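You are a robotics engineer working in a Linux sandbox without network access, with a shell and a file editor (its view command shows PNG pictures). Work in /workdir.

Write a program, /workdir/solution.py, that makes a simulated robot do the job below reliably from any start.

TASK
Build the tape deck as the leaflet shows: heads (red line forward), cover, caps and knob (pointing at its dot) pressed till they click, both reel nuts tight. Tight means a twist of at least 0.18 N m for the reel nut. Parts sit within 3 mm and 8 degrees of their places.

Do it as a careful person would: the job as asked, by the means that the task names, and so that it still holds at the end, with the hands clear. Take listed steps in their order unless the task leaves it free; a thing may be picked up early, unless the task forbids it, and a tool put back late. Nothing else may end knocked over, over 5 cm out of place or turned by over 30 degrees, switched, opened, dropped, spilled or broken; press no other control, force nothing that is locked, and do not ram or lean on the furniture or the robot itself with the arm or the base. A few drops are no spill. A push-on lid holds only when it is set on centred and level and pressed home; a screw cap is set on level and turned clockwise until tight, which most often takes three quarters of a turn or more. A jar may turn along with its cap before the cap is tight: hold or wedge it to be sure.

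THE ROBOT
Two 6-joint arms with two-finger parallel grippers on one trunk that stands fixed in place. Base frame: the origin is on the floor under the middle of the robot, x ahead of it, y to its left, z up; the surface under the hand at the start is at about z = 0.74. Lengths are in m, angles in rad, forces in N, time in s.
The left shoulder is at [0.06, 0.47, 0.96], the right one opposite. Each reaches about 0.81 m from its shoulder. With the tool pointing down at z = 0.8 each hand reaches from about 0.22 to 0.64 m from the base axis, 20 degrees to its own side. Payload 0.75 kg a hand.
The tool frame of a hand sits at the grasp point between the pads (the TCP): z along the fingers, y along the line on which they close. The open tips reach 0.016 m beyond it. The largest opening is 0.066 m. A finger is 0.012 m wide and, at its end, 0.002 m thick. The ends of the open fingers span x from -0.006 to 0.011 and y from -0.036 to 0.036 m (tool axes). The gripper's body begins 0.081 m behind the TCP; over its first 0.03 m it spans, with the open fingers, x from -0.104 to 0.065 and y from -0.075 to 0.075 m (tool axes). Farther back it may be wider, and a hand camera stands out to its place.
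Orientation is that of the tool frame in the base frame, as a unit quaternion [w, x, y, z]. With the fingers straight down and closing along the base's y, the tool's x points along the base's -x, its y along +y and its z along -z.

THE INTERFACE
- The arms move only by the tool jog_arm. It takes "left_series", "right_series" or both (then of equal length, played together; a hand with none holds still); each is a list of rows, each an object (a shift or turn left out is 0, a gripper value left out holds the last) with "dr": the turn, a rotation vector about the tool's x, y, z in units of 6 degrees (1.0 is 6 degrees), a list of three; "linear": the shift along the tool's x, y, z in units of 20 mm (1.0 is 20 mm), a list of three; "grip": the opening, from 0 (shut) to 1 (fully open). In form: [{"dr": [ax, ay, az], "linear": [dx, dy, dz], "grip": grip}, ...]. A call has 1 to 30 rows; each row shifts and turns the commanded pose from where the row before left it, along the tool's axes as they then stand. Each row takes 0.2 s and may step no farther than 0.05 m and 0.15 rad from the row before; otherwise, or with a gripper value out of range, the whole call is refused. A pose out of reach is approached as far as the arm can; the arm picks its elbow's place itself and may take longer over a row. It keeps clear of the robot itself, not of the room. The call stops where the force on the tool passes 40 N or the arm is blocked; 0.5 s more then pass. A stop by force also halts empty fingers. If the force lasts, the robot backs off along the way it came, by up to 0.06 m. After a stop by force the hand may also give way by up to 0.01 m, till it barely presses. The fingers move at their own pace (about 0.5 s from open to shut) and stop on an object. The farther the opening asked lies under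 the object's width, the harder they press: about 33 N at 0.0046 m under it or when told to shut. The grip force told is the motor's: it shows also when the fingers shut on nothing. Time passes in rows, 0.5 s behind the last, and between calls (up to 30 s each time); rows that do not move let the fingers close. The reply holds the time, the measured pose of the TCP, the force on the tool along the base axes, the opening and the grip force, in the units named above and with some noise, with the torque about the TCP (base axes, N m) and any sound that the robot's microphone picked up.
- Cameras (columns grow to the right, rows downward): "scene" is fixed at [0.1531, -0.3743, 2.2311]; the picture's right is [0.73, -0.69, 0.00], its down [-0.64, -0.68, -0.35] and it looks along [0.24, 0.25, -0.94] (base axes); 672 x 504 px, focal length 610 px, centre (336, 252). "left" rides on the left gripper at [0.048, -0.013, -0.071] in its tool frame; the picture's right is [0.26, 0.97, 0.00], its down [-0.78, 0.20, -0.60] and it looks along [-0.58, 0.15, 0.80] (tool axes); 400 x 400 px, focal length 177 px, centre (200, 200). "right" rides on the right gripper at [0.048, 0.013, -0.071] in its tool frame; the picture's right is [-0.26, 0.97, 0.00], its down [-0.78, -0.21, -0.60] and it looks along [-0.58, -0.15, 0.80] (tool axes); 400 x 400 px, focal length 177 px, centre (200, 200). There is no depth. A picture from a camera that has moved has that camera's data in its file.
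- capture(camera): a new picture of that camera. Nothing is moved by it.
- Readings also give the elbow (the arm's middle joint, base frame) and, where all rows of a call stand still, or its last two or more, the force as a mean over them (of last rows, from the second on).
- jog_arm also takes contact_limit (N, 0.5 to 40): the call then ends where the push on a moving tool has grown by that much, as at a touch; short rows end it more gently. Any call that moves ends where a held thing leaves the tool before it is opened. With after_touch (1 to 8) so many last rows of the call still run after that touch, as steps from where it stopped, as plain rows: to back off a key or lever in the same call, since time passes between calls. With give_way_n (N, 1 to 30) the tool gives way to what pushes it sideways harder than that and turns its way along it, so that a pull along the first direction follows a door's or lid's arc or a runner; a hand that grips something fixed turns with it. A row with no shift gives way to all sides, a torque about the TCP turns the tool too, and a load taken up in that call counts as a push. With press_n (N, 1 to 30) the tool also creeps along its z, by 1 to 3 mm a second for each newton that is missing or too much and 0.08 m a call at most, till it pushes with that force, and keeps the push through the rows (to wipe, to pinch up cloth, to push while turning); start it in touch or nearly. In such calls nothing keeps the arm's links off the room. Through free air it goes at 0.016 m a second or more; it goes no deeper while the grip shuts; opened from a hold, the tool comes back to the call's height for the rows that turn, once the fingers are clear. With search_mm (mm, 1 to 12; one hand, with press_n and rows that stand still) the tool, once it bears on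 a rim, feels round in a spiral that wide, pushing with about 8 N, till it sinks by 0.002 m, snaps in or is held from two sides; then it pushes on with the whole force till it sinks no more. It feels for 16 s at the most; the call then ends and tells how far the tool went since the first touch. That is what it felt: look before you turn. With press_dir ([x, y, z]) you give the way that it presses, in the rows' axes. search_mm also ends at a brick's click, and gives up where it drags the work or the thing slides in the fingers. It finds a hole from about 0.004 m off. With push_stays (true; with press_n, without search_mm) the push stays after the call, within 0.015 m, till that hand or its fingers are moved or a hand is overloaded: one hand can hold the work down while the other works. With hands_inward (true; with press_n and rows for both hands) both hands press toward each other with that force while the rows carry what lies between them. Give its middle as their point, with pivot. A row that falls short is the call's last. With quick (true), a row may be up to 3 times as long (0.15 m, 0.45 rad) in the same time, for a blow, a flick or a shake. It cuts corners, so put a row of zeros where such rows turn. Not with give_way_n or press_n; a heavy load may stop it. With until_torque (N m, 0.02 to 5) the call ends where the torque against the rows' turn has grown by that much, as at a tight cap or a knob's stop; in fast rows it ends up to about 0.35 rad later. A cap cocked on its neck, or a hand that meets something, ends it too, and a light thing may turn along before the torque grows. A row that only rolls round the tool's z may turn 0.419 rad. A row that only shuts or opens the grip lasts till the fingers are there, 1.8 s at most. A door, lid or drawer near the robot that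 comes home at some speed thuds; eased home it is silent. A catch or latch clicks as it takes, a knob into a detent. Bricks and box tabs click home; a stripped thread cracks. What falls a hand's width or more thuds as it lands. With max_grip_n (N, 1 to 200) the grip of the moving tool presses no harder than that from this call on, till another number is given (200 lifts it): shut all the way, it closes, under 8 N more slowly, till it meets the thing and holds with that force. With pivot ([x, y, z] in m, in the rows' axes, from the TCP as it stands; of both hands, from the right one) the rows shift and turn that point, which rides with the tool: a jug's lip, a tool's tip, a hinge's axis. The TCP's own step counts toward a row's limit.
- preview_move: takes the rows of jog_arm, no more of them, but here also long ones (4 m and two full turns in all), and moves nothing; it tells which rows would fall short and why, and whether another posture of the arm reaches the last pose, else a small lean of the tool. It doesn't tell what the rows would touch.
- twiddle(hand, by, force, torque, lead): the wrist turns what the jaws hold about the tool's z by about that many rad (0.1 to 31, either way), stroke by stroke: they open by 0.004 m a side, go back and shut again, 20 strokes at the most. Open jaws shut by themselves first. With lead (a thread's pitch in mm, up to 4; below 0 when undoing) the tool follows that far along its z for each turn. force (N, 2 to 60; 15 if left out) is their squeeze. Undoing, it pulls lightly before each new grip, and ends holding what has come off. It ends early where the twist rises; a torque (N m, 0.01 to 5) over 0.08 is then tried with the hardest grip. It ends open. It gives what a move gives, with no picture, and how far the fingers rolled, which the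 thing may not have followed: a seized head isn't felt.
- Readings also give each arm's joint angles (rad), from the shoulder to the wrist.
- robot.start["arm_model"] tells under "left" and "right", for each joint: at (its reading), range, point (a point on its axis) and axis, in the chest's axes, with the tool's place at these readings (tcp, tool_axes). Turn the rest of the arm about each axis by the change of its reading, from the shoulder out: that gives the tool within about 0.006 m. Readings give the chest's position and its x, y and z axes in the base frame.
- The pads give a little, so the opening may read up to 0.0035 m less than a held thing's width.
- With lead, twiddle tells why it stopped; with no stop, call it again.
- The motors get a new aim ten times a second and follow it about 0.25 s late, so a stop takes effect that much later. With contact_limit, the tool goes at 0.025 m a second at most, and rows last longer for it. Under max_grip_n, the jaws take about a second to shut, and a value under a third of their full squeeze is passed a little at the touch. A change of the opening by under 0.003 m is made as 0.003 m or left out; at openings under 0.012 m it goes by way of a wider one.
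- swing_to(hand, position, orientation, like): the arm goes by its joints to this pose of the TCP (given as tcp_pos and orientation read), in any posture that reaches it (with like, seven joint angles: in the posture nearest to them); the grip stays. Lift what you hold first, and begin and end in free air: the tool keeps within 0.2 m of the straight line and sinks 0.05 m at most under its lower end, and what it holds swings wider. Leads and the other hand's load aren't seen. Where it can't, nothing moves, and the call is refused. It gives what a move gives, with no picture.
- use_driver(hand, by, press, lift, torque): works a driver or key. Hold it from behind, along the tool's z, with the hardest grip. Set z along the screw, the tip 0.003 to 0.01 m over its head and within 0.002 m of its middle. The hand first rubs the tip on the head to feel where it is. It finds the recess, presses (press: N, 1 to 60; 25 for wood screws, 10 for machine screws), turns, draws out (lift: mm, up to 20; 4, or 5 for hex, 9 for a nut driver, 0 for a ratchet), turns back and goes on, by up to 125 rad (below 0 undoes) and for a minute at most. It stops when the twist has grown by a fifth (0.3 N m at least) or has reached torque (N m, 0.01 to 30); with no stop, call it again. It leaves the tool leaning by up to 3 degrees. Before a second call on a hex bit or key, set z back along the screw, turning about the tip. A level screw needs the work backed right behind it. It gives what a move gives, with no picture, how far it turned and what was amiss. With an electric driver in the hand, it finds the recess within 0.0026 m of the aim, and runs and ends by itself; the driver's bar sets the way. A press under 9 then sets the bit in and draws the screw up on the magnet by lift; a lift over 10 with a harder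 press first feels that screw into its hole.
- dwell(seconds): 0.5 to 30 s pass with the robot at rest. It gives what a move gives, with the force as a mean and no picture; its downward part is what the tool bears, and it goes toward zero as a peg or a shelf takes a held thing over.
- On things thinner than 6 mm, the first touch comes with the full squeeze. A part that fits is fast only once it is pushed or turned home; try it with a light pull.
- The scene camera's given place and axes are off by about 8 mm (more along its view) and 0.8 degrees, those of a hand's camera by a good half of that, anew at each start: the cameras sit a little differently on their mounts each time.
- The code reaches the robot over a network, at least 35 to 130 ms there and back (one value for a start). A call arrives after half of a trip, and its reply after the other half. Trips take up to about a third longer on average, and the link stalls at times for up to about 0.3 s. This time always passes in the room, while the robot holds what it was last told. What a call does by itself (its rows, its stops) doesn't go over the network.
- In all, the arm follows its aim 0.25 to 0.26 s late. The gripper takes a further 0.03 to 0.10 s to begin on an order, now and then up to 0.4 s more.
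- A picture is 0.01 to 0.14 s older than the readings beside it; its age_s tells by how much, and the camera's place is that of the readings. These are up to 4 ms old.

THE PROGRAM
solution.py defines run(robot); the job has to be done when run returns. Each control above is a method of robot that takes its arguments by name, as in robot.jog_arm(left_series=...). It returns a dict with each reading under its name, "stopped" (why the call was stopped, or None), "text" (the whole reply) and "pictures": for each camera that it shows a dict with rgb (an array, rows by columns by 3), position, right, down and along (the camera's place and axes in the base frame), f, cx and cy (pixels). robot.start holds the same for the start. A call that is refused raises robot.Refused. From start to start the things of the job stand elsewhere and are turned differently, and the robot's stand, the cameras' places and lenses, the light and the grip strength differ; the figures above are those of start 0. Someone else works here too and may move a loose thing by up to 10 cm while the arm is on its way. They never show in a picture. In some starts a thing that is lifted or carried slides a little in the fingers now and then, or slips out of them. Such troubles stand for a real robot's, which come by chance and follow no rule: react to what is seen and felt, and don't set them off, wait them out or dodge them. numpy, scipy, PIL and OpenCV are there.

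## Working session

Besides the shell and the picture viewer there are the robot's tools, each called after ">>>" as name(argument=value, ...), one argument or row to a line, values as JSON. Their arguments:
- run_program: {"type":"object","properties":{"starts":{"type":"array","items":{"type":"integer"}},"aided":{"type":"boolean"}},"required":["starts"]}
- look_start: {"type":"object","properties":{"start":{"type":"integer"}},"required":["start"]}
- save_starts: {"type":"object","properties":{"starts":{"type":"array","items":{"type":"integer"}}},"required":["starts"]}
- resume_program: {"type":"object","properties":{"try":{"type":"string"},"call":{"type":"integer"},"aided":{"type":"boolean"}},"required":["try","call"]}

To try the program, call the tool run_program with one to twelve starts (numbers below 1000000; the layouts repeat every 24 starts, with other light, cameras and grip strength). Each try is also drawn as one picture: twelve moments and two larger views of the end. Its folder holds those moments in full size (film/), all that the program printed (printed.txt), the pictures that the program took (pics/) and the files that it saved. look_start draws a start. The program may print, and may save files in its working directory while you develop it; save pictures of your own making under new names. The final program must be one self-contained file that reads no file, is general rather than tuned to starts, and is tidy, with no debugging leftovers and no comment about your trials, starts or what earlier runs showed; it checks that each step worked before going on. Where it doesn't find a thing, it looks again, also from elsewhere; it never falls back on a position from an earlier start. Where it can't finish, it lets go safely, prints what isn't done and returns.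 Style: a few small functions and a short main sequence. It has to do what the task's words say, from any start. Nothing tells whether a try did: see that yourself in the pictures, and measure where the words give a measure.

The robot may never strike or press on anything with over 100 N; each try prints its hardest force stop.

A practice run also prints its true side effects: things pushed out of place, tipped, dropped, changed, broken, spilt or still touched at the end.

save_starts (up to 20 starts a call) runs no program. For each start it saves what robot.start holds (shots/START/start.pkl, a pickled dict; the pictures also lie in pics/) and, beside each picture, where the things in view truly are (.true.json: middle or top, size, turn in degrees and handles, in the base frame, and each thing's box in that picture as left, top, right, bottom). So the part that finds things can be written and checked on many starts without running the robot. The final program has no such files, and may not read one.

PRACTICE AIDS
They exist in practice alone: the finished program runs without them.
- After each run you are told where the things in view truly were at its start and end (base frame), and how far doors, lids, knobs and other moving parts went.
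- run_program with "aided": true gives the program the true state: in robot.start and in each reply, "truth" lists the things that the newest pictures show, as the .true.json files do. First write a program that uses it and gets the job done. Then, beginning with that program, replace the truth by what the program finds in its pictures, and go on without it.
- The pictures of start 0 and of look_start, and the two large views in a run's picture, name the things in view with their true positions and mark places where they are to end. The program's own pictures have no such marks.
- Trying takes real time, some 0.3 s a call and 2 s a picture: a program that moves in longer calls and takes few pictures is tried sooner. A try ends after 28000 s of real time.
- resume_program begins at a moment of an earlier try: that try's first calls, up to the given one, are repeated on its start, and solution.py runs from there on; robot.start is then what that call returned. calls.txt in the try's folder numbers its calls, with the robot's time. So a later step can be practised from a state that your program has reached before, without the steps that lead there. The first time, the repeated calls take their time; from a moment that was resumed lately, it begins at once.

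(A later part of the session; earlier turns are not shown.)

```bash
cd /workdir; cat src/j_*.py
```

```text
# ---------------------------------------------------------------- keeping track of the parts

SURVEY = [(.15, .1, .33), (-.19, .06, .28), (-.14, .28, .27), (-.12, .48, .27), (.02, .38, .27), (.16, .46, .27), (.14, .26, .27)]


def slanted(azimuth, slope=.8):
    return np.array([slope * np.cos(azimuth), slope * np.sin(azimuth), -1])


class Bench:
    """The two arms and all that is known about the things before them."""

    def __init__(self, robot):
        """The pose self.home is where the deck stood at first; self.slid tells whether the hands have moved it."""
        self.parts, self.mirages, self.heard, self.home, self.slid = [], [], [], np.eye(4), False
        self.arms = Arm(robot, 'left', self.heard), Arm(robot, 'right', self.heard)

    def room(self, without=None, more=()):
        return room_of([p for p in self.parts if p is not without], more, TABLE_EDGE + self.home[0, 3])

    def other(self, arm):
        return self.arms[arm is self.arms[0]]

    def use(self, arm, room):
        """Opens this arm's hand and gets the other arm out of its way."""
        self.other(arm).park(room)
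        arm.grip(OPEN)

    def nearest_arm(self, spot):
        return min(self.arms, key=lambda arm: norm(arm.cal[:3] - spot))

    def look(self, views, room, arm=None):
        """Pictures for those of the views (target, distance, direction) that an arm can get."""
        pictures = []
        for target, distance, direction in views:
            looker = arm or self.nearest_arm(target)
            self.use(looker, room)
            try:
                looker.travel(looker.aim_camera(target, distance, room, direction), room)
                pictures.append(looker.snap())
            except Trouble as trouble:
                print(f'One view is left out: {trouble}.')
        if not pictures:
            raise Trouble('no view of that place')
        return pictures

    def survey(self):
        """Calibrates both arms at the deck and finds the things around it."""
        (left, right), room = self.arms, Room(DECK + UNSEEN)
        of_deck, of_table = [], []
        for arm in (right, left):
            self.use(arm, room)
            of_deck += learn_arm(arm, room)
            if arm is right:
                left.guess_deck(right.shoulder - right.cal[:3])
            of_table += self.look([(np.array([x, -y * arm.side, TABLE]), far, -EZ) for x, y, far in SURVEY], room, arm)
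        self.parts.append(find_leaflet(of_deck + of_table))
        take_stock(of_table, self.parts)
        for kind in missing(self.parts, LARGE):
            self.seek(kind)

    def follow_deck(self):
        """Moves the frame along with the deck; returns whether that had been shifted."""
        picture, = self.look([(np.zeros(3), .36, -EZ)], self.room())
        arm, before = picture.arm, picture.arm.cal
        for jump in (np.zeros(3), spot_deck(picture)):
            arm.cal = before - np.r_[jump, np.zeros(15)]
            doubt = np.diag(np.r_[.03, .03, 1e-6, 1e-6, 1e-6, .1, [1e-6] * 12] ** 2)
            fit = calibrate(arm, [picture], (arm.cal, doubt), (20, 16, 12, 8, 5, 3, 3))
            change, arm.cal = twist(arm.cal[:6]) @ inv(twist(before[:6])), before
            say('deck', '%.2f' % fit, untwist(change) * 1e3)
            if fit > .6:
                break
        if fit < .6 or abs(place(change, PLATE_CORNERS) - PLATE_CORNERS).max() < 1.8 * MM:
            return False
        for arm in self.arms:
            arm.cal = np.r_[untwist(change @ twist(arm.cal[:6])), arm.cal[6:]]
        for part in (p for p in self.parts if p.middle[2] < 0 or not over_deck(p.middle)):
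            part.pose = change @ part.pose
        self.home = change @ self.home
        say('home', untwist(self.home) * 1e3)
        return True

    def close_views(self, spot, size, sides):
        """Views of a spot from so many sides, as seen from the nearest arm; None is from above."""
        arm = self.nearest_arm(spot)
        outward = np.arctan2(*(spot - arm.cal[:3])[1::-1])
        return [(spot, .14 + .3 * size, -EZ if side is None else slanted(outward + side * arm.side)) for side in sides]

    def inspect(self, suspect):
        """Looks at a part from close by, puts the records right, and returns what truly lies there, if anything."""
        sides = (.9, -.9, 2.6, None) if suspect.kind.endswith(('head', 'cover')) else (.9, -.9, None)
        pictures = self.look(self.close_views(suspect.middle, suspect.shape.scale, sides), self.room())
        self.parts = [p for p in self.parts if p is not suspect]
        part = identify(suspect.kind, pictures, suspect.middle, self.parts)
        say('inspected', suspect.kind, suspect.middle * 1e3, '->', part.kind, part.middle * 1e3, 'up', part.pose[2, :3], 'score %.2f' % part.score)
        note(inspected=part.kind, pose=part.pose, score=part.score, views=[p.n for p in pictures])
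        if part.score < SURE * (.75 if part.kind == 'spacer' else 1) or any(p.fitted and p.kind == part.kind and p.overlaps(part) for p in self.parts):
            return None
        part.checked = True
        self.keep(part)
        return part

    def keep(self, part):
        for new in [part, part.stand()] if part.on_stand() else [part]:
            self.parts = [p for p in self.parts if p.fitted or not p.overlaps(new)] + [new]

    def forget(self, part):
        self.parts = [p for p in self.parts if p is not part]
        self.mirages.append(part)

    def search_views(self, near):
        """Ever wider sets of views for seeking a part."""
        if near is not None:
            yield [(near, .24, direction) for direction in (slanted(1.2, .5), slanted(-1.2, .5), -EZ)]
        yield [(np.r_[reel.middle[:2], TABLE] - .045 * slanted(a, 1) * [1, 1, 0], .2, slanted(a, 1.2))
               for reel in self.parts if reel.on_stand() for a in (-1.8, -.6, .6, 1.8)] or [(np.zeros(3), .25, -EZ)]
        for azimuth in (.8, -.8, 2.4):
            yield [(np.array([x, side * y, TABLE]), .85 * far, slanted(side * azimuth, .5))
                   for side in (1, -1) for x, y, far in SURVEY + [(0, .05, .3), (.05, .6, .3)]]

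    def seek(self, kind, near=None):
        """Looks again from other places and sides till no part of that kind is missing."""
        mirages = list(self.mirages)
        for effort, views in enumerate(self.search_views(near)):
            if not missing(self.parts, [kind]):
                return
            known = [p for p in self.parts if effort < 3 or p.checked or p.kind not in SMALL]
            suspects = Overview(self.look(views, self.room()), known, True).sightings(kind, all_ways(kind))
            say('seek', kind, len(views), *['%s %.2f' % (np.int32(s.middle * 1e3), s.score) for s in suspects[:6]])
            for suspect in [s for s in suspects if not any(s.overlaps(m) for m in mirages)][:4]:
                if missing(self.parts, [kind]) and not self.inspect(suspect):
                    mirages.append(suspect)

    def find(self, kind, near):
        """A loose part of that kind, the one nearest to a point, as it lies now; None if none is to be found."""
        for _ in range(4):
            loose = [p for p in self.parts if p.kind == kind and not p.fitted]
            suspect = min(loose, key=lambda p: norm(p.middle - near), default=None)
            part = suspect and self.inspect(suspect)
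            if part and part.kind == kind:
                return part
            self.seek(kind, suspect and suspect.middle)
        return None

    def examine(self, part, step):
        """Whether the part is at a step's place; if so, its record tells how it sits there."""
        shape, spot = part.shape, step.goal[:3, 3]
        if norm(part.middle[:2] - spot[:2]) > .02:
            return False
        starts = shift(z=np.linspace(-8 * MM * (step.kind == 'reel nut'), step.slide, 12)) @ step.goal
        if step.kind in REELS:
            starts = np.concatenate(starts[:, None] @ YAWS[:12])
        yaw = .15 if len(alike(step.kind, step.goal)) < len(YAWS) else 0
        for _ in range(2):
            pictures = self.look(self.close_views(spot, shape.scale, (.9, -.9)), self.room())
            pose, score = search(shape, pictures, starts, [MM, MM, 2 * MM, 0, 0, yaw])
            pose, aside = orient(step.kind, pose, pictures), norm(pose[:2, 3] - spot[:2])
            say('examined', step.kind, untwist(inv(step.goal) @ pose) * np.repeat([1e3, 1 / DEG], 3), 'score %.2f' % score)
            note(examined=step.kind, pose=pose, score=score, views=[p.n for p in pictures])
            if (score > LIKELY and aside < 2 * MM) or not self.follow_deck():
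                break
        there = score > LIKELY / 2 and aside < 4 * MM
        if there:
            part.pose = pose
        return there


# ---------------------------------------------------------------- handling one part

def approach(move, hull):
    """Brings the open fingers from hovering to either side of the part."""
    arm = move.arm
    arm.grip(move.opening)
    tip = place(move.tool(), [TIP_MIDDLE, 0, TIP])
    clear = move.tool(move.way * (((place(move.pose, hull) - tip) @ move.way).max() + 3 * MM))
    arm.line(clear)
    arm.settle(clear)
    for _ in range(3):
        arm.line(move.tool(), step=.005)
        if (arm.tool() - move.tool())[:3, 3] @ move.way < 1.5 * MM:
            break
    say('at grasp, miss in tool', untwist(inv(move.tool()) @ arm.tool()) * 1e3)


def withdraw(move):
    move.arm.grip(move.opening)
    move.arm.line(frame(p=HOVER * move.way) @ move.arm.tool())


def gauge(part, move, trust=False):
    """Corrects the grasp by a picture of the part in the fingers; returns whether the part sat otherwise."""
    def cost(poses):
        return surprise(poses, expected, spread[:3] / 2, .08)
    picture, expected, spread = move.arm.snap().from_hand(), inv(move.grasp), np.array([3 * MM, .3 * MM, 3 * MM, 0, .15, 0])
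    swung = frame(turn(EY, np.arange(20, 341, 20) * DEG)[:, :3, :3] @ expected[:3, :3], expected[:3, 3])
    seen, score = max((search(part.shape, [picture], starts, spread, 1000, cost=cost) for starts in (expected[None], swung)),
                      key=lambda found: found[1] - cost(found[0][None])[0])
    seen = orient(part.kind, seen, [picture]) if part.kind == 'knob' else seen
    slid = norm(seen[:3, 3] - expected[:3, 3]) > 3.5 * MM or angle_between(seen[:3, :3].T, expected[:3, :3].T).max() > 7 * DEG
    say('gauge %.2f' % score, 'was %.2f' % agreement(part.shape, expected[None], picture, 2)[0], 'shift', (seen - expected)[:3, 3] * 1e3, 'turn', untwist(seen @ inv(expected))[3:] / DEG, 'SLID' * int(slid), 'w %.1f' % (move.arm.width * 1e3))
    note(gauge=part.kind, inside=expected, seen=seen, score=score)
    if slid or trust:
        move.grasp = inv(seen)
    elif part.kind == 'knob':
        move.grasp = inv(frame(seen[:3, :3], expected[:3, 3]))
    move.arm.load = place(inv(move.grasp), part.shape.hull)
    return slid


def pick(bench, part, move):
    """Grasps and lifts the part; the move's grasp then tells how it is held."""
    arm, room = move.arm, bench.room()
    bench.use(arm, room)
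    arm.travel(arm.nearest(move.tool(HOVER * move.way), move.q), room)
    spin = 0 if len(alike(part.kind, part.pose)) == len(YAWS) and abs(part.pose[2, 2]) > .99 else .03
    pose, score = search(part.shape, [arm.snap()], move.pose[None], [2 * MM, 2 * MM, 0, 0, 0, spin])
    say('hover', part.kind, 'score %.2f' % score, 'moved', (pose - move.pose)[:3, 3] * 1e3)
    if score < min(LIKELY, .6 * part.score):
        raise Trouble('it is no longer where it was')
    part.pose = move.pose = pose
    approach(move, part.shape.hull)
    if part.kind == 'full reel' and not move.at_rim:
        arm.press(4, 4)
    arm.grip(0)
    say('gripped', '%.1f of %.1f' % (arm.width * 1e3, move.width * 1e3), 'miss in tool', untwist(inv(move.tool()) @ arm.tool()) * 1e3)
    inside, width = inv(move.grasp), move.width
    inside[[0, 2], 3] = place(inv(arm.tool()), part.middle)[[0, 2]]
    if move.at_rim:
        holds = rim_holds()
        inside, width = inv(holds.frames[np.argmax(holds.frames[:, 2, 1] * move.grasp[2, 1])]), holds.widths[0]
    if not width - 5.5 * MM < arm.width < move.width + 4 * MM:
        withdraw(move)
        raise Trouble('the fingers did not close on it properly')
    move.grasp, move.width = inv(inside), width
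    arm.opening, arm.load = width, place(inside, part.shape.hull)


def height_over(move):
    """How far the held part is above the move's place."""
    return (move.arm.tool() @ inv(move.grasp) - move.pose)[2, 3]


def line_up(part, move, height, aside=np.zeros(3)):
    """Holds the part steady at that height over the move's place."""
    goal = move.tool(height * EZ + aside)
    move.arm.line(goal)
    ok = move.arm.settle(goal, point=place(inv(move.tool()), move.pose[:3, 3] - EZ * part.shape.size[2] / 2))
    say('lined up', ok, (move.arm.tool() @ inv(move.grasp) - move.pose)[:3, 3] * 1e3)


def set_down(part, move):
    line_up(part, move, 4 * MM)
    move.arm.line(move.tool(-1.5 * MM * EZ), step=.005)
    say('set down', (move.arm.tool() @ inv(move.grasp) - move.pose)[:3, 3] * 1e3)
    part.pose = move.pose
    withdraw(move)


def leave(part, move, step):
    part.pose = step.goal
    withdraw(move)


def insert(part, move, step):
    """Feels the part into its place, pushes it home and lets go."""
    arm, release = move.arm, move.pose[2, 3] - step.goal[2, 3]
    move.pose[2, 3] = step.goal[2, 3]
    for reach in (4, 7, 10):
        line_up(part, move, step.slide + 5 * MM)
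        arm.press(10 if step.clicks else 4, search_mm=reach)
        say('searched', arm.clicked, (arm.tool() @ inv(move.grasp) - move.pose)[:3, 3] * 1e3, arm.reply['stopped'] and 'sank')
        if not arm.clicked and height_over(move) < step.slide - 3 * MM:
            if step.clicks:
                arm.bear_down(28)
            elif height_over(move) > release + 2 * MM:
                arm.press(4, 12)
            say('pressed', arm.clicked, (arm.tool() @ inv(move.grasp) - move.pose)[:3, 3] * 1e3, arm.reply[arm.name + '_force'])
        if arm.clicked or height_over(move) < max(step.slide - 4 * MM, 4.5 * MM):
            return leave(part, move, step)
        arm.rise(.02)
        gauge(part, move, trust=True)
    raise Trouble('it does not go in')


PECKS = np.r_[[[0, 0, 0]], circle(1.5, 5), circle(3, 8)] * MM


def thread_on(nut, move, step):
    """Sets the nut on the spindle's end, first well off centre, then round the middle till it sinks lower or is held fast."""
    arm, move.pose[2, 3], heights = move.arm, step.goal[2, 3], []
    for aside in np.r_[[7 * MM * unit(move.tool()[:3, 1] * [1, 1, 0])], PECKS]:
        line_up(nut, move, 7 * MM, aside)
        arm.press(5, 6)
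        heights.append(height_over(move))
        say('pecked', aside * 1e3, (arm.tool() @ inv(move.grasp) - move.pose)[:3, 3] * 1e3, arm.reply[arm.name + '_force'])
        if heights[-1] < max(heights) - 1.3 * MM or arm.rise(9 * MM, contact_limit=10)['stopped']:
            return leave(nut, move, step)
    raise Trouble('it does not take the thread')


def watch(bench, reel, move):
    """Where the other arm sees the lower mouth of the held reel's bore."""
    holder, watcher = move.arm, bench.other(move.arm)
    expected, room = holder.tool() @ inv(move.grasp), bench.room(reel, holder.outlines())
    outward, pictures = np.arctan2(*(expected[:3, 3] - watcher.cal[:3])[1::-1]), []
    watcher.grip(OPEN)
    for side in (1, -1):
        watcher.travel(watcher.aim_camera(expected[:3, 3], .2, room, slanted(outward + side, .5)), room)
        pictures.append(watcher.snap())
    pose, score = search(reel.shape, pictures, expected @ YAWS[:12], [4 * MM, 4 * MM, 4 * MM, .1, .1, .1], 3000, 14)
    say('watched %.2f' % score, 'off expected', (pose - expected)[:3, 3] * 1e3, 'off goal', (pose - move.pose)[:3, 3] * 1e3, 'up', pose[:3, 2])
    note(watched=reel.kind, pose=pose, score=score, views=[p.n for p in pictures])
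    if score < LIKELY:
        raise Trouble('it is not to be seen in the fingers')
    return place(pose, -6 * MM * EZ)


def slip_on(bench, reel, move, step):
    """Lowers the reel on to its spindle while the other arm watches, for it gives way too easily to be felt in."""
    arm, release = move.arm, move.pose[2, 3] - step.goal[2, 3]
    move.pose[2, 3], move.opening = step.goal[2, 3], move.width + 2 * SPACE[1]
    for attempt in range(6):
        line_up(reel, move, step.slide + 9 * MM)
        inside = inv(move.grasp)
        inside[:3, 3] = place(inv(arm.tool()), watch(bench, reel, move)) + 6 * MM * inside[:3, 2]
        move.grasp = inv(inside)
        line_up(reel, move, step.slide + 3 * MM)
        arm.line(move.tool((step.slide - 3 * MM) * EZ), step=2 * MM)
        swirl = np.r_[circle(1 + .5 * attempt, 8), circle(2 + .5 * attempt, 8), [[0, 0, 0], [0, 0, -4]]] * MM
        arm.follow([arm.nearest(move.tool(offset + (step.slide - 3 * MM) * EZ)) for offset in swirl])
        mouth = watch(bench, reel, move) + 6 * MM * EZ - step.goal[:3, 3]
        if norm(mouth[:2]) < 2.5 * MM and mouth[2] < step.slide - 2.5 * MM:
            bench.other(arm).park(bench.room(reel, arm.outlines()))
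            arm.line(move.tool(release * EZ), step=3 * MM)
            reel.pose = step.goal
            return withdraw(move)
    raise Trouble('it does not go on')


def deliver(bench, part, plan, move, step, finish=True):
    """Carries the held part to its goal or to a stop on the way."""
    arm = move.arm
    for _ in range(3):
        move, final = plan.next_move(move, finish)
        say('next', final, move.pose[:3, 3] * 1e3, 'up', move.pose[2, :3], 'tool z', move.tool()[:3, 2], 'cost %.1f' % move.cost)
        arm.travel(arm.nearest(move.tool(HOVER * EZ), move.q), plan.room)
        if move.at_rim or not gauge(part, move):
            break
    if move.at_rim:
        slip_on(bench, part, move, step)
    elif not final:
        set_down(part, move)
    elif part.kind == 'reel nut':
        thread_on(part, move, step)
    else:
        insert(part, move, step)


def let_go(arm, room):
    """Lowers what the hand still holds till it is borne and leaves it there; backs a low hand out of harm's way."""
    with suppress(Trouble):
        if arm.load is not None:
            arm.rise(-max(room.clearance(arm.tool(), arm.opening, arm.load), 0), contact_limit=10)
    with suppress(Trouble):
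        arm.grip(max(arm.opening, arm.width + 2 * SPACE[1]))
    for retreat in (arm.tool() @ shift(z=-HOVER), shift(z=HOVER) @ arm.tool()):
        with suppress(Trouble):
            if room.clearance(arm.tool(), arm.opening) < .015:
                arm.line(retreat)


def touch(bench, move):
    """Sets the shut fingertips down as the move has them."""
    arm, room, clear = move.arm, bench.room(), move.tool(3 * MM * move.way)
    bench.use(arm, room)
    arm.travel(arm.nearest(move.tool(HOVER * move.way), move.q), room)
    arm.grip(0)
    arm.line(clear)
    arm.settle(clear, 1.5 * MM)
    arm.press(3, 5)


def drag(bench, part, plan):
    """Draws a part that cannot be grasped into the open, bit by bit, while the shut fingertips stay on its top."""
    move, offset = best_drag(plan)
    say('drag', move.arm.name, 'tool z', move.tool()[:3, 2], 'x', move.tool()[:3, 0], 'at', (move.pose[:3, 3] - part.middle) * 1e3, 'by', offset * 1e3, 'cost %.1f' % move.cost)
    touch(bench, move)
    arm, start, way, gone = move.arm, move.arm.tool(), unit(offset), np.zeros(3)
    for _ in range(12):
        ahead = frame(p=way * min(gone @ way + .028, norm(offset) + .012)) @ start
        arm.line(ahead, step=.004, press_n=5, press_dir=(-start[2, :3]).tolist())
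        gone = place(arm.tool(), TIP * EZ) - place(start, TIP * EZ)
        say('dragged', gone * 1e3, arm.reply[arm.name + '_force'], arm.reply[arm.name + '_ft_torque'])
        if gone @ way > norm(offset) - 5 * MM or gone[2] < -5 * MM:
            break
    arm.ease_off()
    arm.line(frame(p=HOVER * move.way) @ arm.tool())
    part.pose = shift(*gone[:2]) @ part.pose
    bench.follow_deck()


def haul(moves, distance):
    """Both hands draw what they hold that far along x, no harder than it takes, and bear some of its weight."""
    way, gone, risen = np.sign(distance) * EX, [0., 0.], 0.
    slope = unit(way + .55 * EZ)
    forces = np.array([16 * slope] * 2)
    while gone[-1] < abs(distance) - 3 * MM and risen < .012 and (len(gone) < 20 or gone[-1] > gone[-12] + MM):
        for move, force in zip(moves, forces):
            felt, stretch = move.arm.pull(move.tool(gone[-1] * way), force)
            more = min(3 - (gone[-1] - gone[-2]) / MM, 32 - norm(felt), 400 * (.077 - stretch))
            force += .5 * (felt + norm(felt) * slope) + more * slope
            say('hauled', move.arm.name, '%.0f N %.0f mm' % (norm(force), stretch * 1e3), (move.arm.tool() - move.tool())[:3, 3] * 1e3, felt, move.arm.lag * 1e3)
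        shifts = np.array([(move.arm.tool() - move.tool())[:3, 3] for move in moves])
        gone, risen = gone + [shifts.mean(0) @ way], shifts[:, 2].max()
    for move in moves:
        move.arm.pull(move.arm.tool(), np.zeros(3))


def slide_deck(bench, distance):
    """Slides the heavy deck that far back or forward, with one hand at each spindle; returns whether it has moved."""
    room, bench.slid = bench.room(more=[block((-140, 140), (-6, 6), 400)]), True
    moves = [pulling_move(arm, spindle, room) for arm, spindle in zip(bench.arms, SPINDLES)]
    for arm in bench.arms:
        bench.use(arm, bench.room())
    for move in moves:
        say('pull with', move.arm.name, 'tool z', move.tool()[:3, 2], 'y', move.tool()[:3, 1], 'cost %.1f' % move.cost)
        move.arm.travel(move.arm.nearest(move.tool(HOVER * EZ), move.q), room)
        approach(move, SHAPES['spindle'].hull)
        move.arm.grip(0)
        if move.arm.width < 4 * MM:
            raise Trouble('the fingers have missed a spindle')
    try:
        haul(moves, distance)
    except Trouble:
        for arm in bench.arms:
            arm.lag = SAG
    for move in moves:
        withdraw(move)
    return bench.follow_deck()


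def make_room(bench, part, plan, step):
    """Frees a part that cannot be grasped: the deck is drawn away from one close behind it, any other is drawn out."""
    in_line = [p for p in bench.parts if abs(p.middle[1]) < PLATE[1] + .03 and p.middle[2] < 0]
    leeway = -PLATE[0] - bench.room().edge - .01 - max([.01] + [p.shape.size[0] for p in in_line if p.middle[0] < 0])
    behind, spindles_free = part in in_line and part.middle[0] > PLATE[0], step.goal[0, 3] < 0
    if not (behind and spindles_free and leeway > .01 and slide_deck(bench, -min(leeway, .03))):
        drag(bench, part, plan)


def carry(bench, part, step, whim):
    """Takes the part one grasp further towards its goal."""
    plan = Plan(bench.arms, part, step, bench.room(part), whim)
    move = plan.first_move()
    arm = move.arm
    bench.heard.clear()
    if np.isinf(move.cost):
        return make_room(bench, part, plan, step)
    say('move', arm.name, 'tool z', move.tool()[:3, 2], 'x', move.tool()[:3, 0], 'way', move.way, 'cost %.1f' % move.cost)
    pick(bench, part, move)
    try:
        arm.line(frame(p=HOVER * (EZ if move.at_rim else move.way)) @ arm.tool())
        if not move.at_rim:
            gauge(part, move)
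        deliver(bench, part, plan, move, step)
    except Trouble:
        if arm.load is not None and not move.at_rim:
            with suppress(Trouble):
                arm.rise(.02)
                deliver(bench, part, plan, move, step, finish=False)
        spot = place(arm.tool() @ inv(move.grasp), [0, 0, 0])
        part.pose = shift(*spot[:2], floors(part.kind, spot, [])[-1]) @ rests(part.kind)[0]
        raise


def push_home(bench, part, step, whim):
    """Presses with the shut fingers on the part's top, beside the post if one stands out of it."""
    moves = touch_moves(bench.arms, part, bench.room(part), whim, [0 * EZ] if step.clicks else circle(.38 * part.shape.size[0], 8))
    move = min(moves, key=lambda move: move.cost + whim * RANDOM.random())
    touch(bench, move)
    move.arm.bear_down(30 if step.clicks else 8)
    say('pushed home', move.arm.clicked, (move.arm.tool() - move.tool())[:3, 3] * 1e3, move.arm.reply[move.arm.name + '_force'])
    move.arm.rise(HOVER)


def take_hold(bench, part, move):
    """Brings the open fingers to either side of a part that is to be turned."""
    bench.use(move.arm, bench.room())
    move.arm.travel(move.arm.nearest(move.tool(HOVER * EZ), move.q), bench.room())
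    approach(move, part.shape.hull)


def point_knob(bench, knob, step):
    """Turns the seated knob towards its dot."""
    angle = np.clip(untwist(step.goal @ inv(knob.pose))[5], -.5, .5)
    poses = knob.pose @ turn(EZ, np.linspace(0, angle, 8))
    move = turning_move(bench.arms, poses, bench.room(knob))
    take_hold(bench, knob, move)
    move.arm.grip(0)
    move.arm.follow([move.arm.nearest(pose @ move.grasp) for pose in poses[1:]])
    say('pointed', angle / DEG)
    withdraw(move)


def tighten(bench, nut):
    """Turns the nut clockwise, stroke by stroke; returns whether it has resisted twice running."""
    move, sweep = screw_stroke(bench.arms, shift(*nut.middle[:2], NUT_TIGHT + 6 * MM), bench.room(nut))
    arm, resisted = move.arm, 0
    move.opening += 6 * MM
    say('stroke', arm.name, 'sweep %.0f' % (sweep / DEG), 'tool z', move.tool()[:3, 2], 'cost %.1f' % move.cost)
    take_hold(bench, nut, move)
    path = [move.q]
    for angle in np.arange(4 * DEG, sweep, 4 * DEG):
        path.append(arm.nearest(move.pose @ turn(EZ, -angle) @ move.grasp, path[-1]))
    for _ in range(int(45 / sweep)):
        arm.grip(0)
        if arm.width < nut.shape.size[0] - 6 * MM:
            break
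        start = arm.tool()
        stopped = arm.follow(path[1:], until_torque=.3)['stopped']
        say('turned', untwist(arm.tool() @ inv(start))[3:] / DEG, 'tip', place(arm.tool(), [TIP_MIDDLE, 0, TIP]) * 1e3, 'w %.1f' % (arm.width * 1e3), arm.reply[arm.name + '_force'], arm.reply[arm.name + '_ft_torque'], stopped)
        arm.grip(move.opening)
        resisted = resisted + 1 if stopped else 0
        if resisted == 2:
            break
        arm.follow(path[np.argmin(abs(np.array(path) - arm.q).sum(1)):0:-2] + path[:1])
        if norm(arm.tool()[:3, 3] - move.tool()[:3, 3]) > 2.5 * MM:
            arm.line(move.tool())
    withdraw(move)
    return resisted == 2


# ---------------------------------------------------------------- the job

def recover(bench, thing, trouble):
    print(f'Trouble with the {thing}: {trouble}.')
    say('TROUBLE', trouble)
    for arm in bench.arms:
        let_go(arm, bench.room())
    with suppress(Trouble):
        bench.follow_deck()


def put_back(bench):
    """Slides the deck back if it has been drawn forward."""
    for _ in range(5):
        try:
            if bench.slid and bench.home[0, 3] > .018:
                slide_deck(bench, min(bench.home[0, 3] - .008, .04))
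        except Trouble as trouble:
            recover(bench, 'deck', trouble)
    bench.slid = False


def do_step(bench, step):
    """Brings a part to the step's place, in as many grasps as it takes, and makes it sit right down, click or hold tight."""
    part, setbacks, pushes, tight = None, [], 0, step.kind != 'reel nut'
    for _ in range(20):
        try:
            if not (part and bench.examine(part, step)):
                part, pushes = bench.find(step.kind, part.middle if part else step.goal[:3, 3]), 0
                if not part:
                    raise Failure(f'no {step.kind} is to be found within reach')
                carry(bench, part, step, len(setbacks))
            elif (bench.arms[0].clicked if step.clicks else tight) and part.middle[2] < step.home + (2 + .5 * pushes) * MM:
                if step.kind != 'knob' or step.askew(part.pose) < 4 * DEG:
                    part.fitted = part.checked = True
                    return put_back(bench)
                point_knob(bench, part, step)
            elif pushes < 4 and step.askew(part.pose) < 6 * DEG:
                pushes += 1
                if step.kind == 'reel nut':
                    tight = tighten(bench, part)
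                else:
                    push_home(bench, part, step, pushes - 1)
            elif step.kind == 'reel nut' or bench.arms[0].clicked:
                break
            else:
                pushes = 0
                carry(bench, part, step, len(setbacks) + 1)
        except Trouble as trouble:
            recover(bench, step.kind, trouble)
            setbacks.append(type(trouble))
            if setbacks[-3:] == [Unreachable] * 3 and not pushes:
                bench.forget(part)
                part = None
    raise Failure(f'the {step.kind} does not go home')


def run(robot):
    bench, steps = Bench(robot), list(STEPS)
    try:
        bench.survey()
        while steps:
            do_step(bench, steps[0])
            print(f'The {steps.pop(0).kind} is fitted.')
    except (Failure, Trouble, robot.Refused) as trouble:
        print(f'Stopped: {trouble}. Not fitted: {", ".join(step.kind for step in steps)}.')
    for arm in bench.arms:
        with suppress(Trouble, robot.Refused):
            let_go(arm, bench.room())
    with suppress(robot.Refused):
        put_back(bench)
    for arm in bench.arms:
        with suppress(Trouble, robot.Refused):
            arm.park(bench.room())
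```

```bash
cd /workdir; ps aux | grep python | head; cat dev/t_stock.py; cat src/g_*.py
```

```text
agent     5037  0.0  0.0   4320  2676 ?        S    03:20   0:00 grep python
exec(open('/workdir/dev/o.py').read())
def say(*a): pass
for a in sys.argv[1:]:
  for d in sorted(glob.glob('/workdir/runs/%s*'%a)):
    run,s=int(d.split('/')[-1][:3]),int(d.split('start')[-1]); R=Run(run,s)
    pics=[R.pic(n) for n in R.by('look<survey')]; old=stock(d); parts=[p for p in old if p.kind=='leaflet']
    if not pics: continue
    take_stock(pics,parts)
    seen=[m for m in R.meta if 'inspected' in m and m['score']>.5]
    unconfirmed=[p for p in parts if p.kind not in FIXTURES and not any(m['inspected']==p.kind and norm(m['pose'][:2,3]-p.middle[:2])<.012 for m in seen)]
    print(s,'missing',missing(parts),'was',missing(old),'unconfirmed',['%s %s %.2f'%(p.kind,np.int32(p.middle*1e3),p.score) for p in unconfirmed],flush=True)


# ---------------------------------------------------------------- the things on the table

COUNTS = {'spacer': 3, 'cap': 3, 'guide roller': 2, 'reel table': 2, 'reel nut': 2}
TRAYS, REELS = ('left tray', 'right tray'), ('full reel', 'empty reel')
FIXTURES, LARGE = TRAYS + ('leaflet', 'stand', 'spindle'), REELS + ('cover', 'reel table')
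SMALL = tuple(kind for kind in SHAPES if kind not in FIXTURES + LARGE)
ONE_WAY_UP = ('cap', 'reel nut')
PEGS = {'left tray': [(-29, 72), (-29, 27), (-29, -17)], 'right tray': [(30, 80), (30, 28), (30, -26)]}
TRAY, STAND = TABLE + 12 * MM, TABLE + 36 * MM
YAWS = turn(EZ, np.arange(36) * 10 * DEG)
LIKELY, SURE = .45, .5      # agreement of a part with pictures from afar and from close by
UNSEEN = [block((-300, 300), (-700, 700), 0)] + [block((200 + 25 * i, 600), (-330, 330), -25 + 45 * i) for i in range(6)]


def over_deck(points, margin=0.):
    return (abs(points[..., :2]) < PLATE + margin).all(-1)


class Part:
    def __init__(self, kind, pose, score=1.):
        self.kind, self.shape, self.pose, self.score = kind, SHAPES[kind], pose, score
        self.checked = self.fitted = False

    @property
    def middle(self):
        return self.pose[:3, 3]

    def top(self):
        return place(self.pose, self.shape.hull)[:, 2].max()

    def merit(self):
        """Of two parts seen in one place, the one that explains more."""
        return (self.score - .2) * self.shape.scale ** .5

    def outlines(self):
        """Point sets that stand for the part in a Room."""
        if self.kind == 'leaflet':
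            return [place(self.pose, box_points((x, x + 50), (-220, 220), (0, 10), 1000)) for x in range(-160, 140, 50)]
        if self.kind in TRAYS:
            return [place(self.pose, P) for P in [self.shape.hull] + [disc(*peg, 3, 12) for peg in PEGS[self.kind]]]
        if self.on_stand():
            return self.stand().outlines()
        return [place(self.pose, P) for P in np.split(self.shape.hull, [8] if self.kind.endswith('head') else [])]

    def on_stand(self):
        return self.kind in REELS and STAND < self.middle[2] < STAND + .012

    def stand(self):
        return Part('stand', shift(*self.middle[:2], (TABLE + STAND) / 2))

    def covers(self, points, margin=0.):
        """Whether points lie within the part's outline."""
        local = abs(place(inv(self.pose), points))
        if self.shape.is_round:
            local[..., 0], local[..., 1] = norm(local[..., :2], axis=-1), 0
        return (local < self.shape.size / 2 + margin).all(-1)

    def overlaps(self, other):
        return ((self.kind in FIXTURES) == (other.kind in FIXTURES)
                and (self.covers(other.middle, 3 * MM) or other.covers(self.middle, 3 * MM)))


def missing(parts, kinds=LARGE + SMALL):
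    return [kind for kind in kinds if sum(p.kind == kind for p in parts) < COUNTS.get(kind, 1)]


def room_of(parts, more=(), edge=TABLE_EDGE):
    roofs = [(p.middle.tolist(), 64 * MM, 6.5 * MM) for p in parts if p.on_stand()]
    return Room(DECK + [points for p in parts for points in p.outlines()] + list(more), roofs, edge)


def lying(shape, R):
    """The shape turned by R, with its lowest point at height zero."""
    return shift(z=-place(R, shape.hull)[:, 2].min()) @ R


def rests(kind):
    """The ways in which a kind of thing lies on a level surface."""
    shape, upright, flipped, side = SHAPES[kind], np.eye(4), turn(EX, np.pi), turn(EX, np.pi / 2)
    if kind == 'leaflet':
        return [lying(shape, turn(EY, -60 * DEG))]
    if kind in FIXTURES + REELS + ('cover',):
        return [lying(shape, upright)]
    if kind.endswith('head'):
        return [shift(z=10 * MM)] + [lying(shape, R) for R in (upright, flipped, *(side @ YAWS[::9]))]
    if kind == 'knob':
        return [lying(shape, R) for R in (upright, flipped, *(side @ YAWS[::9]))]
    return [lying(shape, R) for R in ((upright, flipped, side) if kind in ONE_WAY_UP else (upright, side))]


def leanings(kind):
    """Ways in which a small round part may lean on something."""
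    tilts = (20, 35, 55) if kind in SMALL and SHAPES[kind].is_round else ()
    return [lying(SHAPES[kind], turn(EX, tilt * DEG)) for tilt in tilts]


def all_ways(kind):
    return rests(kind) + leanings(kind)


def floors(kind, spot, parts):
    """Heights of what a thing at that spot may lie on."""
    if kind in FIXTURES:
        return [TABLE]
    lowest = [0.] if over_deck(spot, .005) else [STAND, TABLE] if kind in REELS else [TABLE]
    return lowest + [p.top() for p in parts if p.kind in TRAYS + LARGE and p.covers(np.r_[spot[:2], p.middle[2]], .015)]


def resting_starts(kind, spot, parts, ways):
    """For each of some ways to lie at a spot, poses to start a search from; only a tray has holes for plugs."""
    yaws = YAWS[np.arange(-2, 3)] if kind in FIXTURES else YAWS
    return [shift(*spot[:2], z) @ yaws @ way for z in floors(kind, spot, parts) for way in ways
            if abs(z - TRAY) < MM or place(way, SHAPES[kind].hull)[:, 2].min() > -MM]


def sight(picture, points, parts):
    """How well a picture shows the points: from nearby, from above, and not behind fingers, deck, reels or leaflet."""
    ray = picture.camera[:3, 3] - points

    def at_height(z):
        return points + ray * (z - points[..., 2:]) / ray[..., 2:]
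    hidden = over_deck(at_height(0), .004) & (points[..., 2] < 0)
    for reel in (p for p in parts if p.on_stand()):
        hidden |= reel.covers(at_height(reel.middle[2])) & (points[..., 2] < STAND)
    for leaflet in (p for p in parts if p.kind == 'leaflet'):
        (_, aside, ahead), way = np.moveaxis(place(inv(leaflet.pose), points), -1, 0), ray @ leaflet.pose[:3, :3]
        hidden |= (ahead < .03) & (abs(aside + (.03 - ahead) * way[..., 1] / np.maximum(way[..., 2], .01)) < .25)
    steep = np.maximum(ray[..., 2], 0) / norm(ray, axis=-1)
    return sample(picture.free, picture.project(points)) * ~hidden * steep ** 4 / (ray * ray).sum(-1)


def best_views(pictures, point, parts, count=4):
    worth = np.array([sight(p, point[None], parts)[0] for p in pictures])
    return [pictures[i] for i in np.argsort(-worth)[:count] if worth[i] > .08 * worth.max()]


class Overview:
    """Pictures laid together over the table, to tell where a paint shows."""
    CELL = 3 * MM

    def __init__(self, pictures, parts, deck_too):
        self.pictures, self.parts, self.looks = pictures, parts, {}
        x, y = np.meshgrid(np.arange(-.27, .4, self.CELL), np.arange(-.7, .76, self.CELL), indexing='ij')
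        self.points = np.stack([x, y, 0 * x], -1)
        self.points[..., 2] = np.where(over_deck(self.points, .004), 0, TABLE)
        self.allowed = (x > TABLE_EDGE + .005) & (deck_too | (self.points[..., 2] < 0))

    def evidence(self, paint, height):
        if height not in self.looks:
            points = self.points + height * EZ
            self.looks[height] = [(np.float32(p.project(points)), np.float32(sight(p, points, self.parts) * self.allowed))
                                  for p in self.pictures]
        shown = sum(sample(layer(p, paint, 2), uv) * worth for p, (uv, worth) in zip(self.pictures, self.looks[height]))
        return shown / (1000 * sum(worth for _, worth in self.looks[height]) + 500)

    def patches(self, paint, size, heights, count):
        """The spots that look most like a patch of that paint and size."""
        maps, size = [self.evidence(paint, h) for h in heights], size / self.CELL
        blobs = np.max([cv2.GaussianBlur(m, (0, 0), .3 * size) - cv2.GaussianBlur(m, (0, 0), .6 * size) for m in maps], 0)
        peaks = np.argwhere((blobs == cv2.dilate(blobs, np.ones((int(size * .6) * 2 + 1,) * 2))) & (blobs > .04))
        return [self.points[i] + heights[0] * EZ for i in sorted(map(tuple, peaks), key=lambda i: -blobs[i])[:count]]

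    def candidates(self, kind):
        shape = SHAPES[kind]
        if kind not in SMALL:
            return self.patches(shape.paint, shape.scale, (.048, .024) if kind in REELS else (.024,), 5)
        spots = []
        for paint in {'black': ('black', 'steel', 'brass'), 'steel': ('steel', 'black')}.get(shape.paint, [shape.paint]):
            for new in self.patches(paint, .02, (.012, .024), 14 if paint == shape.paint else 10):
                if all(norm(new - old) > .01 for old in spots):
                    spots.append(new)
        return spots

    def sightings(self, kind, ways):
        """Likely places of a kind of thing that lies in one of these ways, as parts, the best first."""
        spots = [s for s in self.candidates(kind) if not any(p.covers(s) for p in self.parts if p.kind not in FIXTURES)]
        found, distinct = [guess(kind, best_views(self.pictures, s, self.parts), s, self.parts, ways) for s in spots], []
        for part in sorted(filter(None, found), key=lambda part: -part.score):
            if part.middle[0] > TABLE_EDGE + .005 and not any(part.overlaps(p) for p in self.parts + distinct):
                distinct.append(part)
        return distinct


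def guess(kind, pictures, spot, parts, ways):
    """A part of that kind near the spot, if the pictures allow for one."""
    if pictures:
        starts, doubt = np.concatenate(resting_starts(kind, spot, parts, ways)), .002 + .1 * SHAPES[kind].scale
        pose, score = search(SHAPES[kind], pictures[:2], starts, [doubt, doubt, 0, 0, 0, .1], max(400, 4 * len(starts)), 4)
        if score > .5 * LIKELY:
            starts[:, :2, 3] = pose[:2, 3]
            return Part(kind, *search(SHAPES[kind], pictures, starts, [doubt / 2, doubt / 2, 0, 0, 0, .1], 900))


def find_leaflet(pictures):
    views = best_views(pictures, np.array([.3, 0, 0]), [])
    starts = shift(.37, 0, TABLE) @ rests('leaflet')[0]
    return Part('leaflet', *search(SHAPES['leaflet'], views, starts[None], [.04, .07, 0, 0, 0, .25], 3000, 14))


def take_stock(pictures, parts):
    """Adds to the parts the things that the pictures show, the plainest kinds first."""
    for kinds, ways in ((TRAYS, rests), (LARGE, rests), (('reel nut', 'cap'), rests), (SMALL, rests), (SMALL, all_ways)):
        overview = Overview(pictures, parts, False)
        found = [new for kind in missing(parts, kinds) for new in overview.sightings(kind, ways(kind))]
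        for new in sorted(found, key=Part.merit, reverse=True):
            if new.score > LIKELY and missing(parts, [new.kind]) and not any(new.overlaps(p) for p in parts):
                parts.append(new)


def tilt(pose, other):
    """Angle between the ways up of two poses, as seen from the part."""
    return angle_between(pose[2, :3], other[2, :3])


def locate(kind, pictures, spot, parts):
    """A part near a spot: lying in one of its ways, or leaning if that fits clearly better."""
    def fits(ways, parts):
        found = [search(shape, pictures, starts, [4 * MM, 4 * MM, 0, 0, 0, .1], 700, 7) for starts in resting_starts(kind, spot, parts, ways)]
        return [pose for pose, _ in sorted(found, key=lambda f: -f[1])]
    shape = SHAPES[kind]
    poses = fits(rests(kind), parts)
    level = max((Part(kind, *search(shape, pictures, pose[None], [MM, MM, 0, 0, 0, .05], 300)) for pose in poses[:3]), key=Part.merit)
    starts = np.array(poses[:4])
    starts[:, :3, 3] = level.middle
    leaning = max((Part(kind, *search(shape, pictures, np.array(s), [2 * MM, 2 * MM, 2 * MM, a, a, a], 1800, 12))
                   for s, a in ((starts, .4), (fits(leanings(kind), [])[:2], .1)) if len(s)), key=Part.merit)
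    ground = room_of(parts).above(leaning.middle + circle(shape.size.max() / 2 + 2 * MM), 0)
    gain = .06 if np.ptp(ground) > 2 * MM else .2
    part = leaning if leaning.score > level.score + gain and tilt(leaning.pose, level.pose) > 9 * DEG else level
    part.pose = orient(kind, part.pose, pictures)
    return part


def identify(kind, pictures, spot, parts):
    """The part at a spot: of the expected kind, unless another kind explains the pictures clearly better."""
    part = locate(kind, pictures, spot, parts)
    others = missing([p for p in parts if p.fitted], SMALL) if kind in SMALL else []
    rivals = [guess(other, pictures, spot, parts, rests(other)) for other in others if other != kind]
    say('identify', kind, '%.2f' % part.score, [(r.kind, round(float(r.score), 2)) for r in rivals if r and r.overlaps(part)])
    rivals = [r for r in rivals if r and r.overlaps(part) and r.score > SURE and r.merit() > 1.15 * part.merit()]
    return locate(max(rivals, key=Part.merit).kind, pictures, spot, parts) if rivals else part
```

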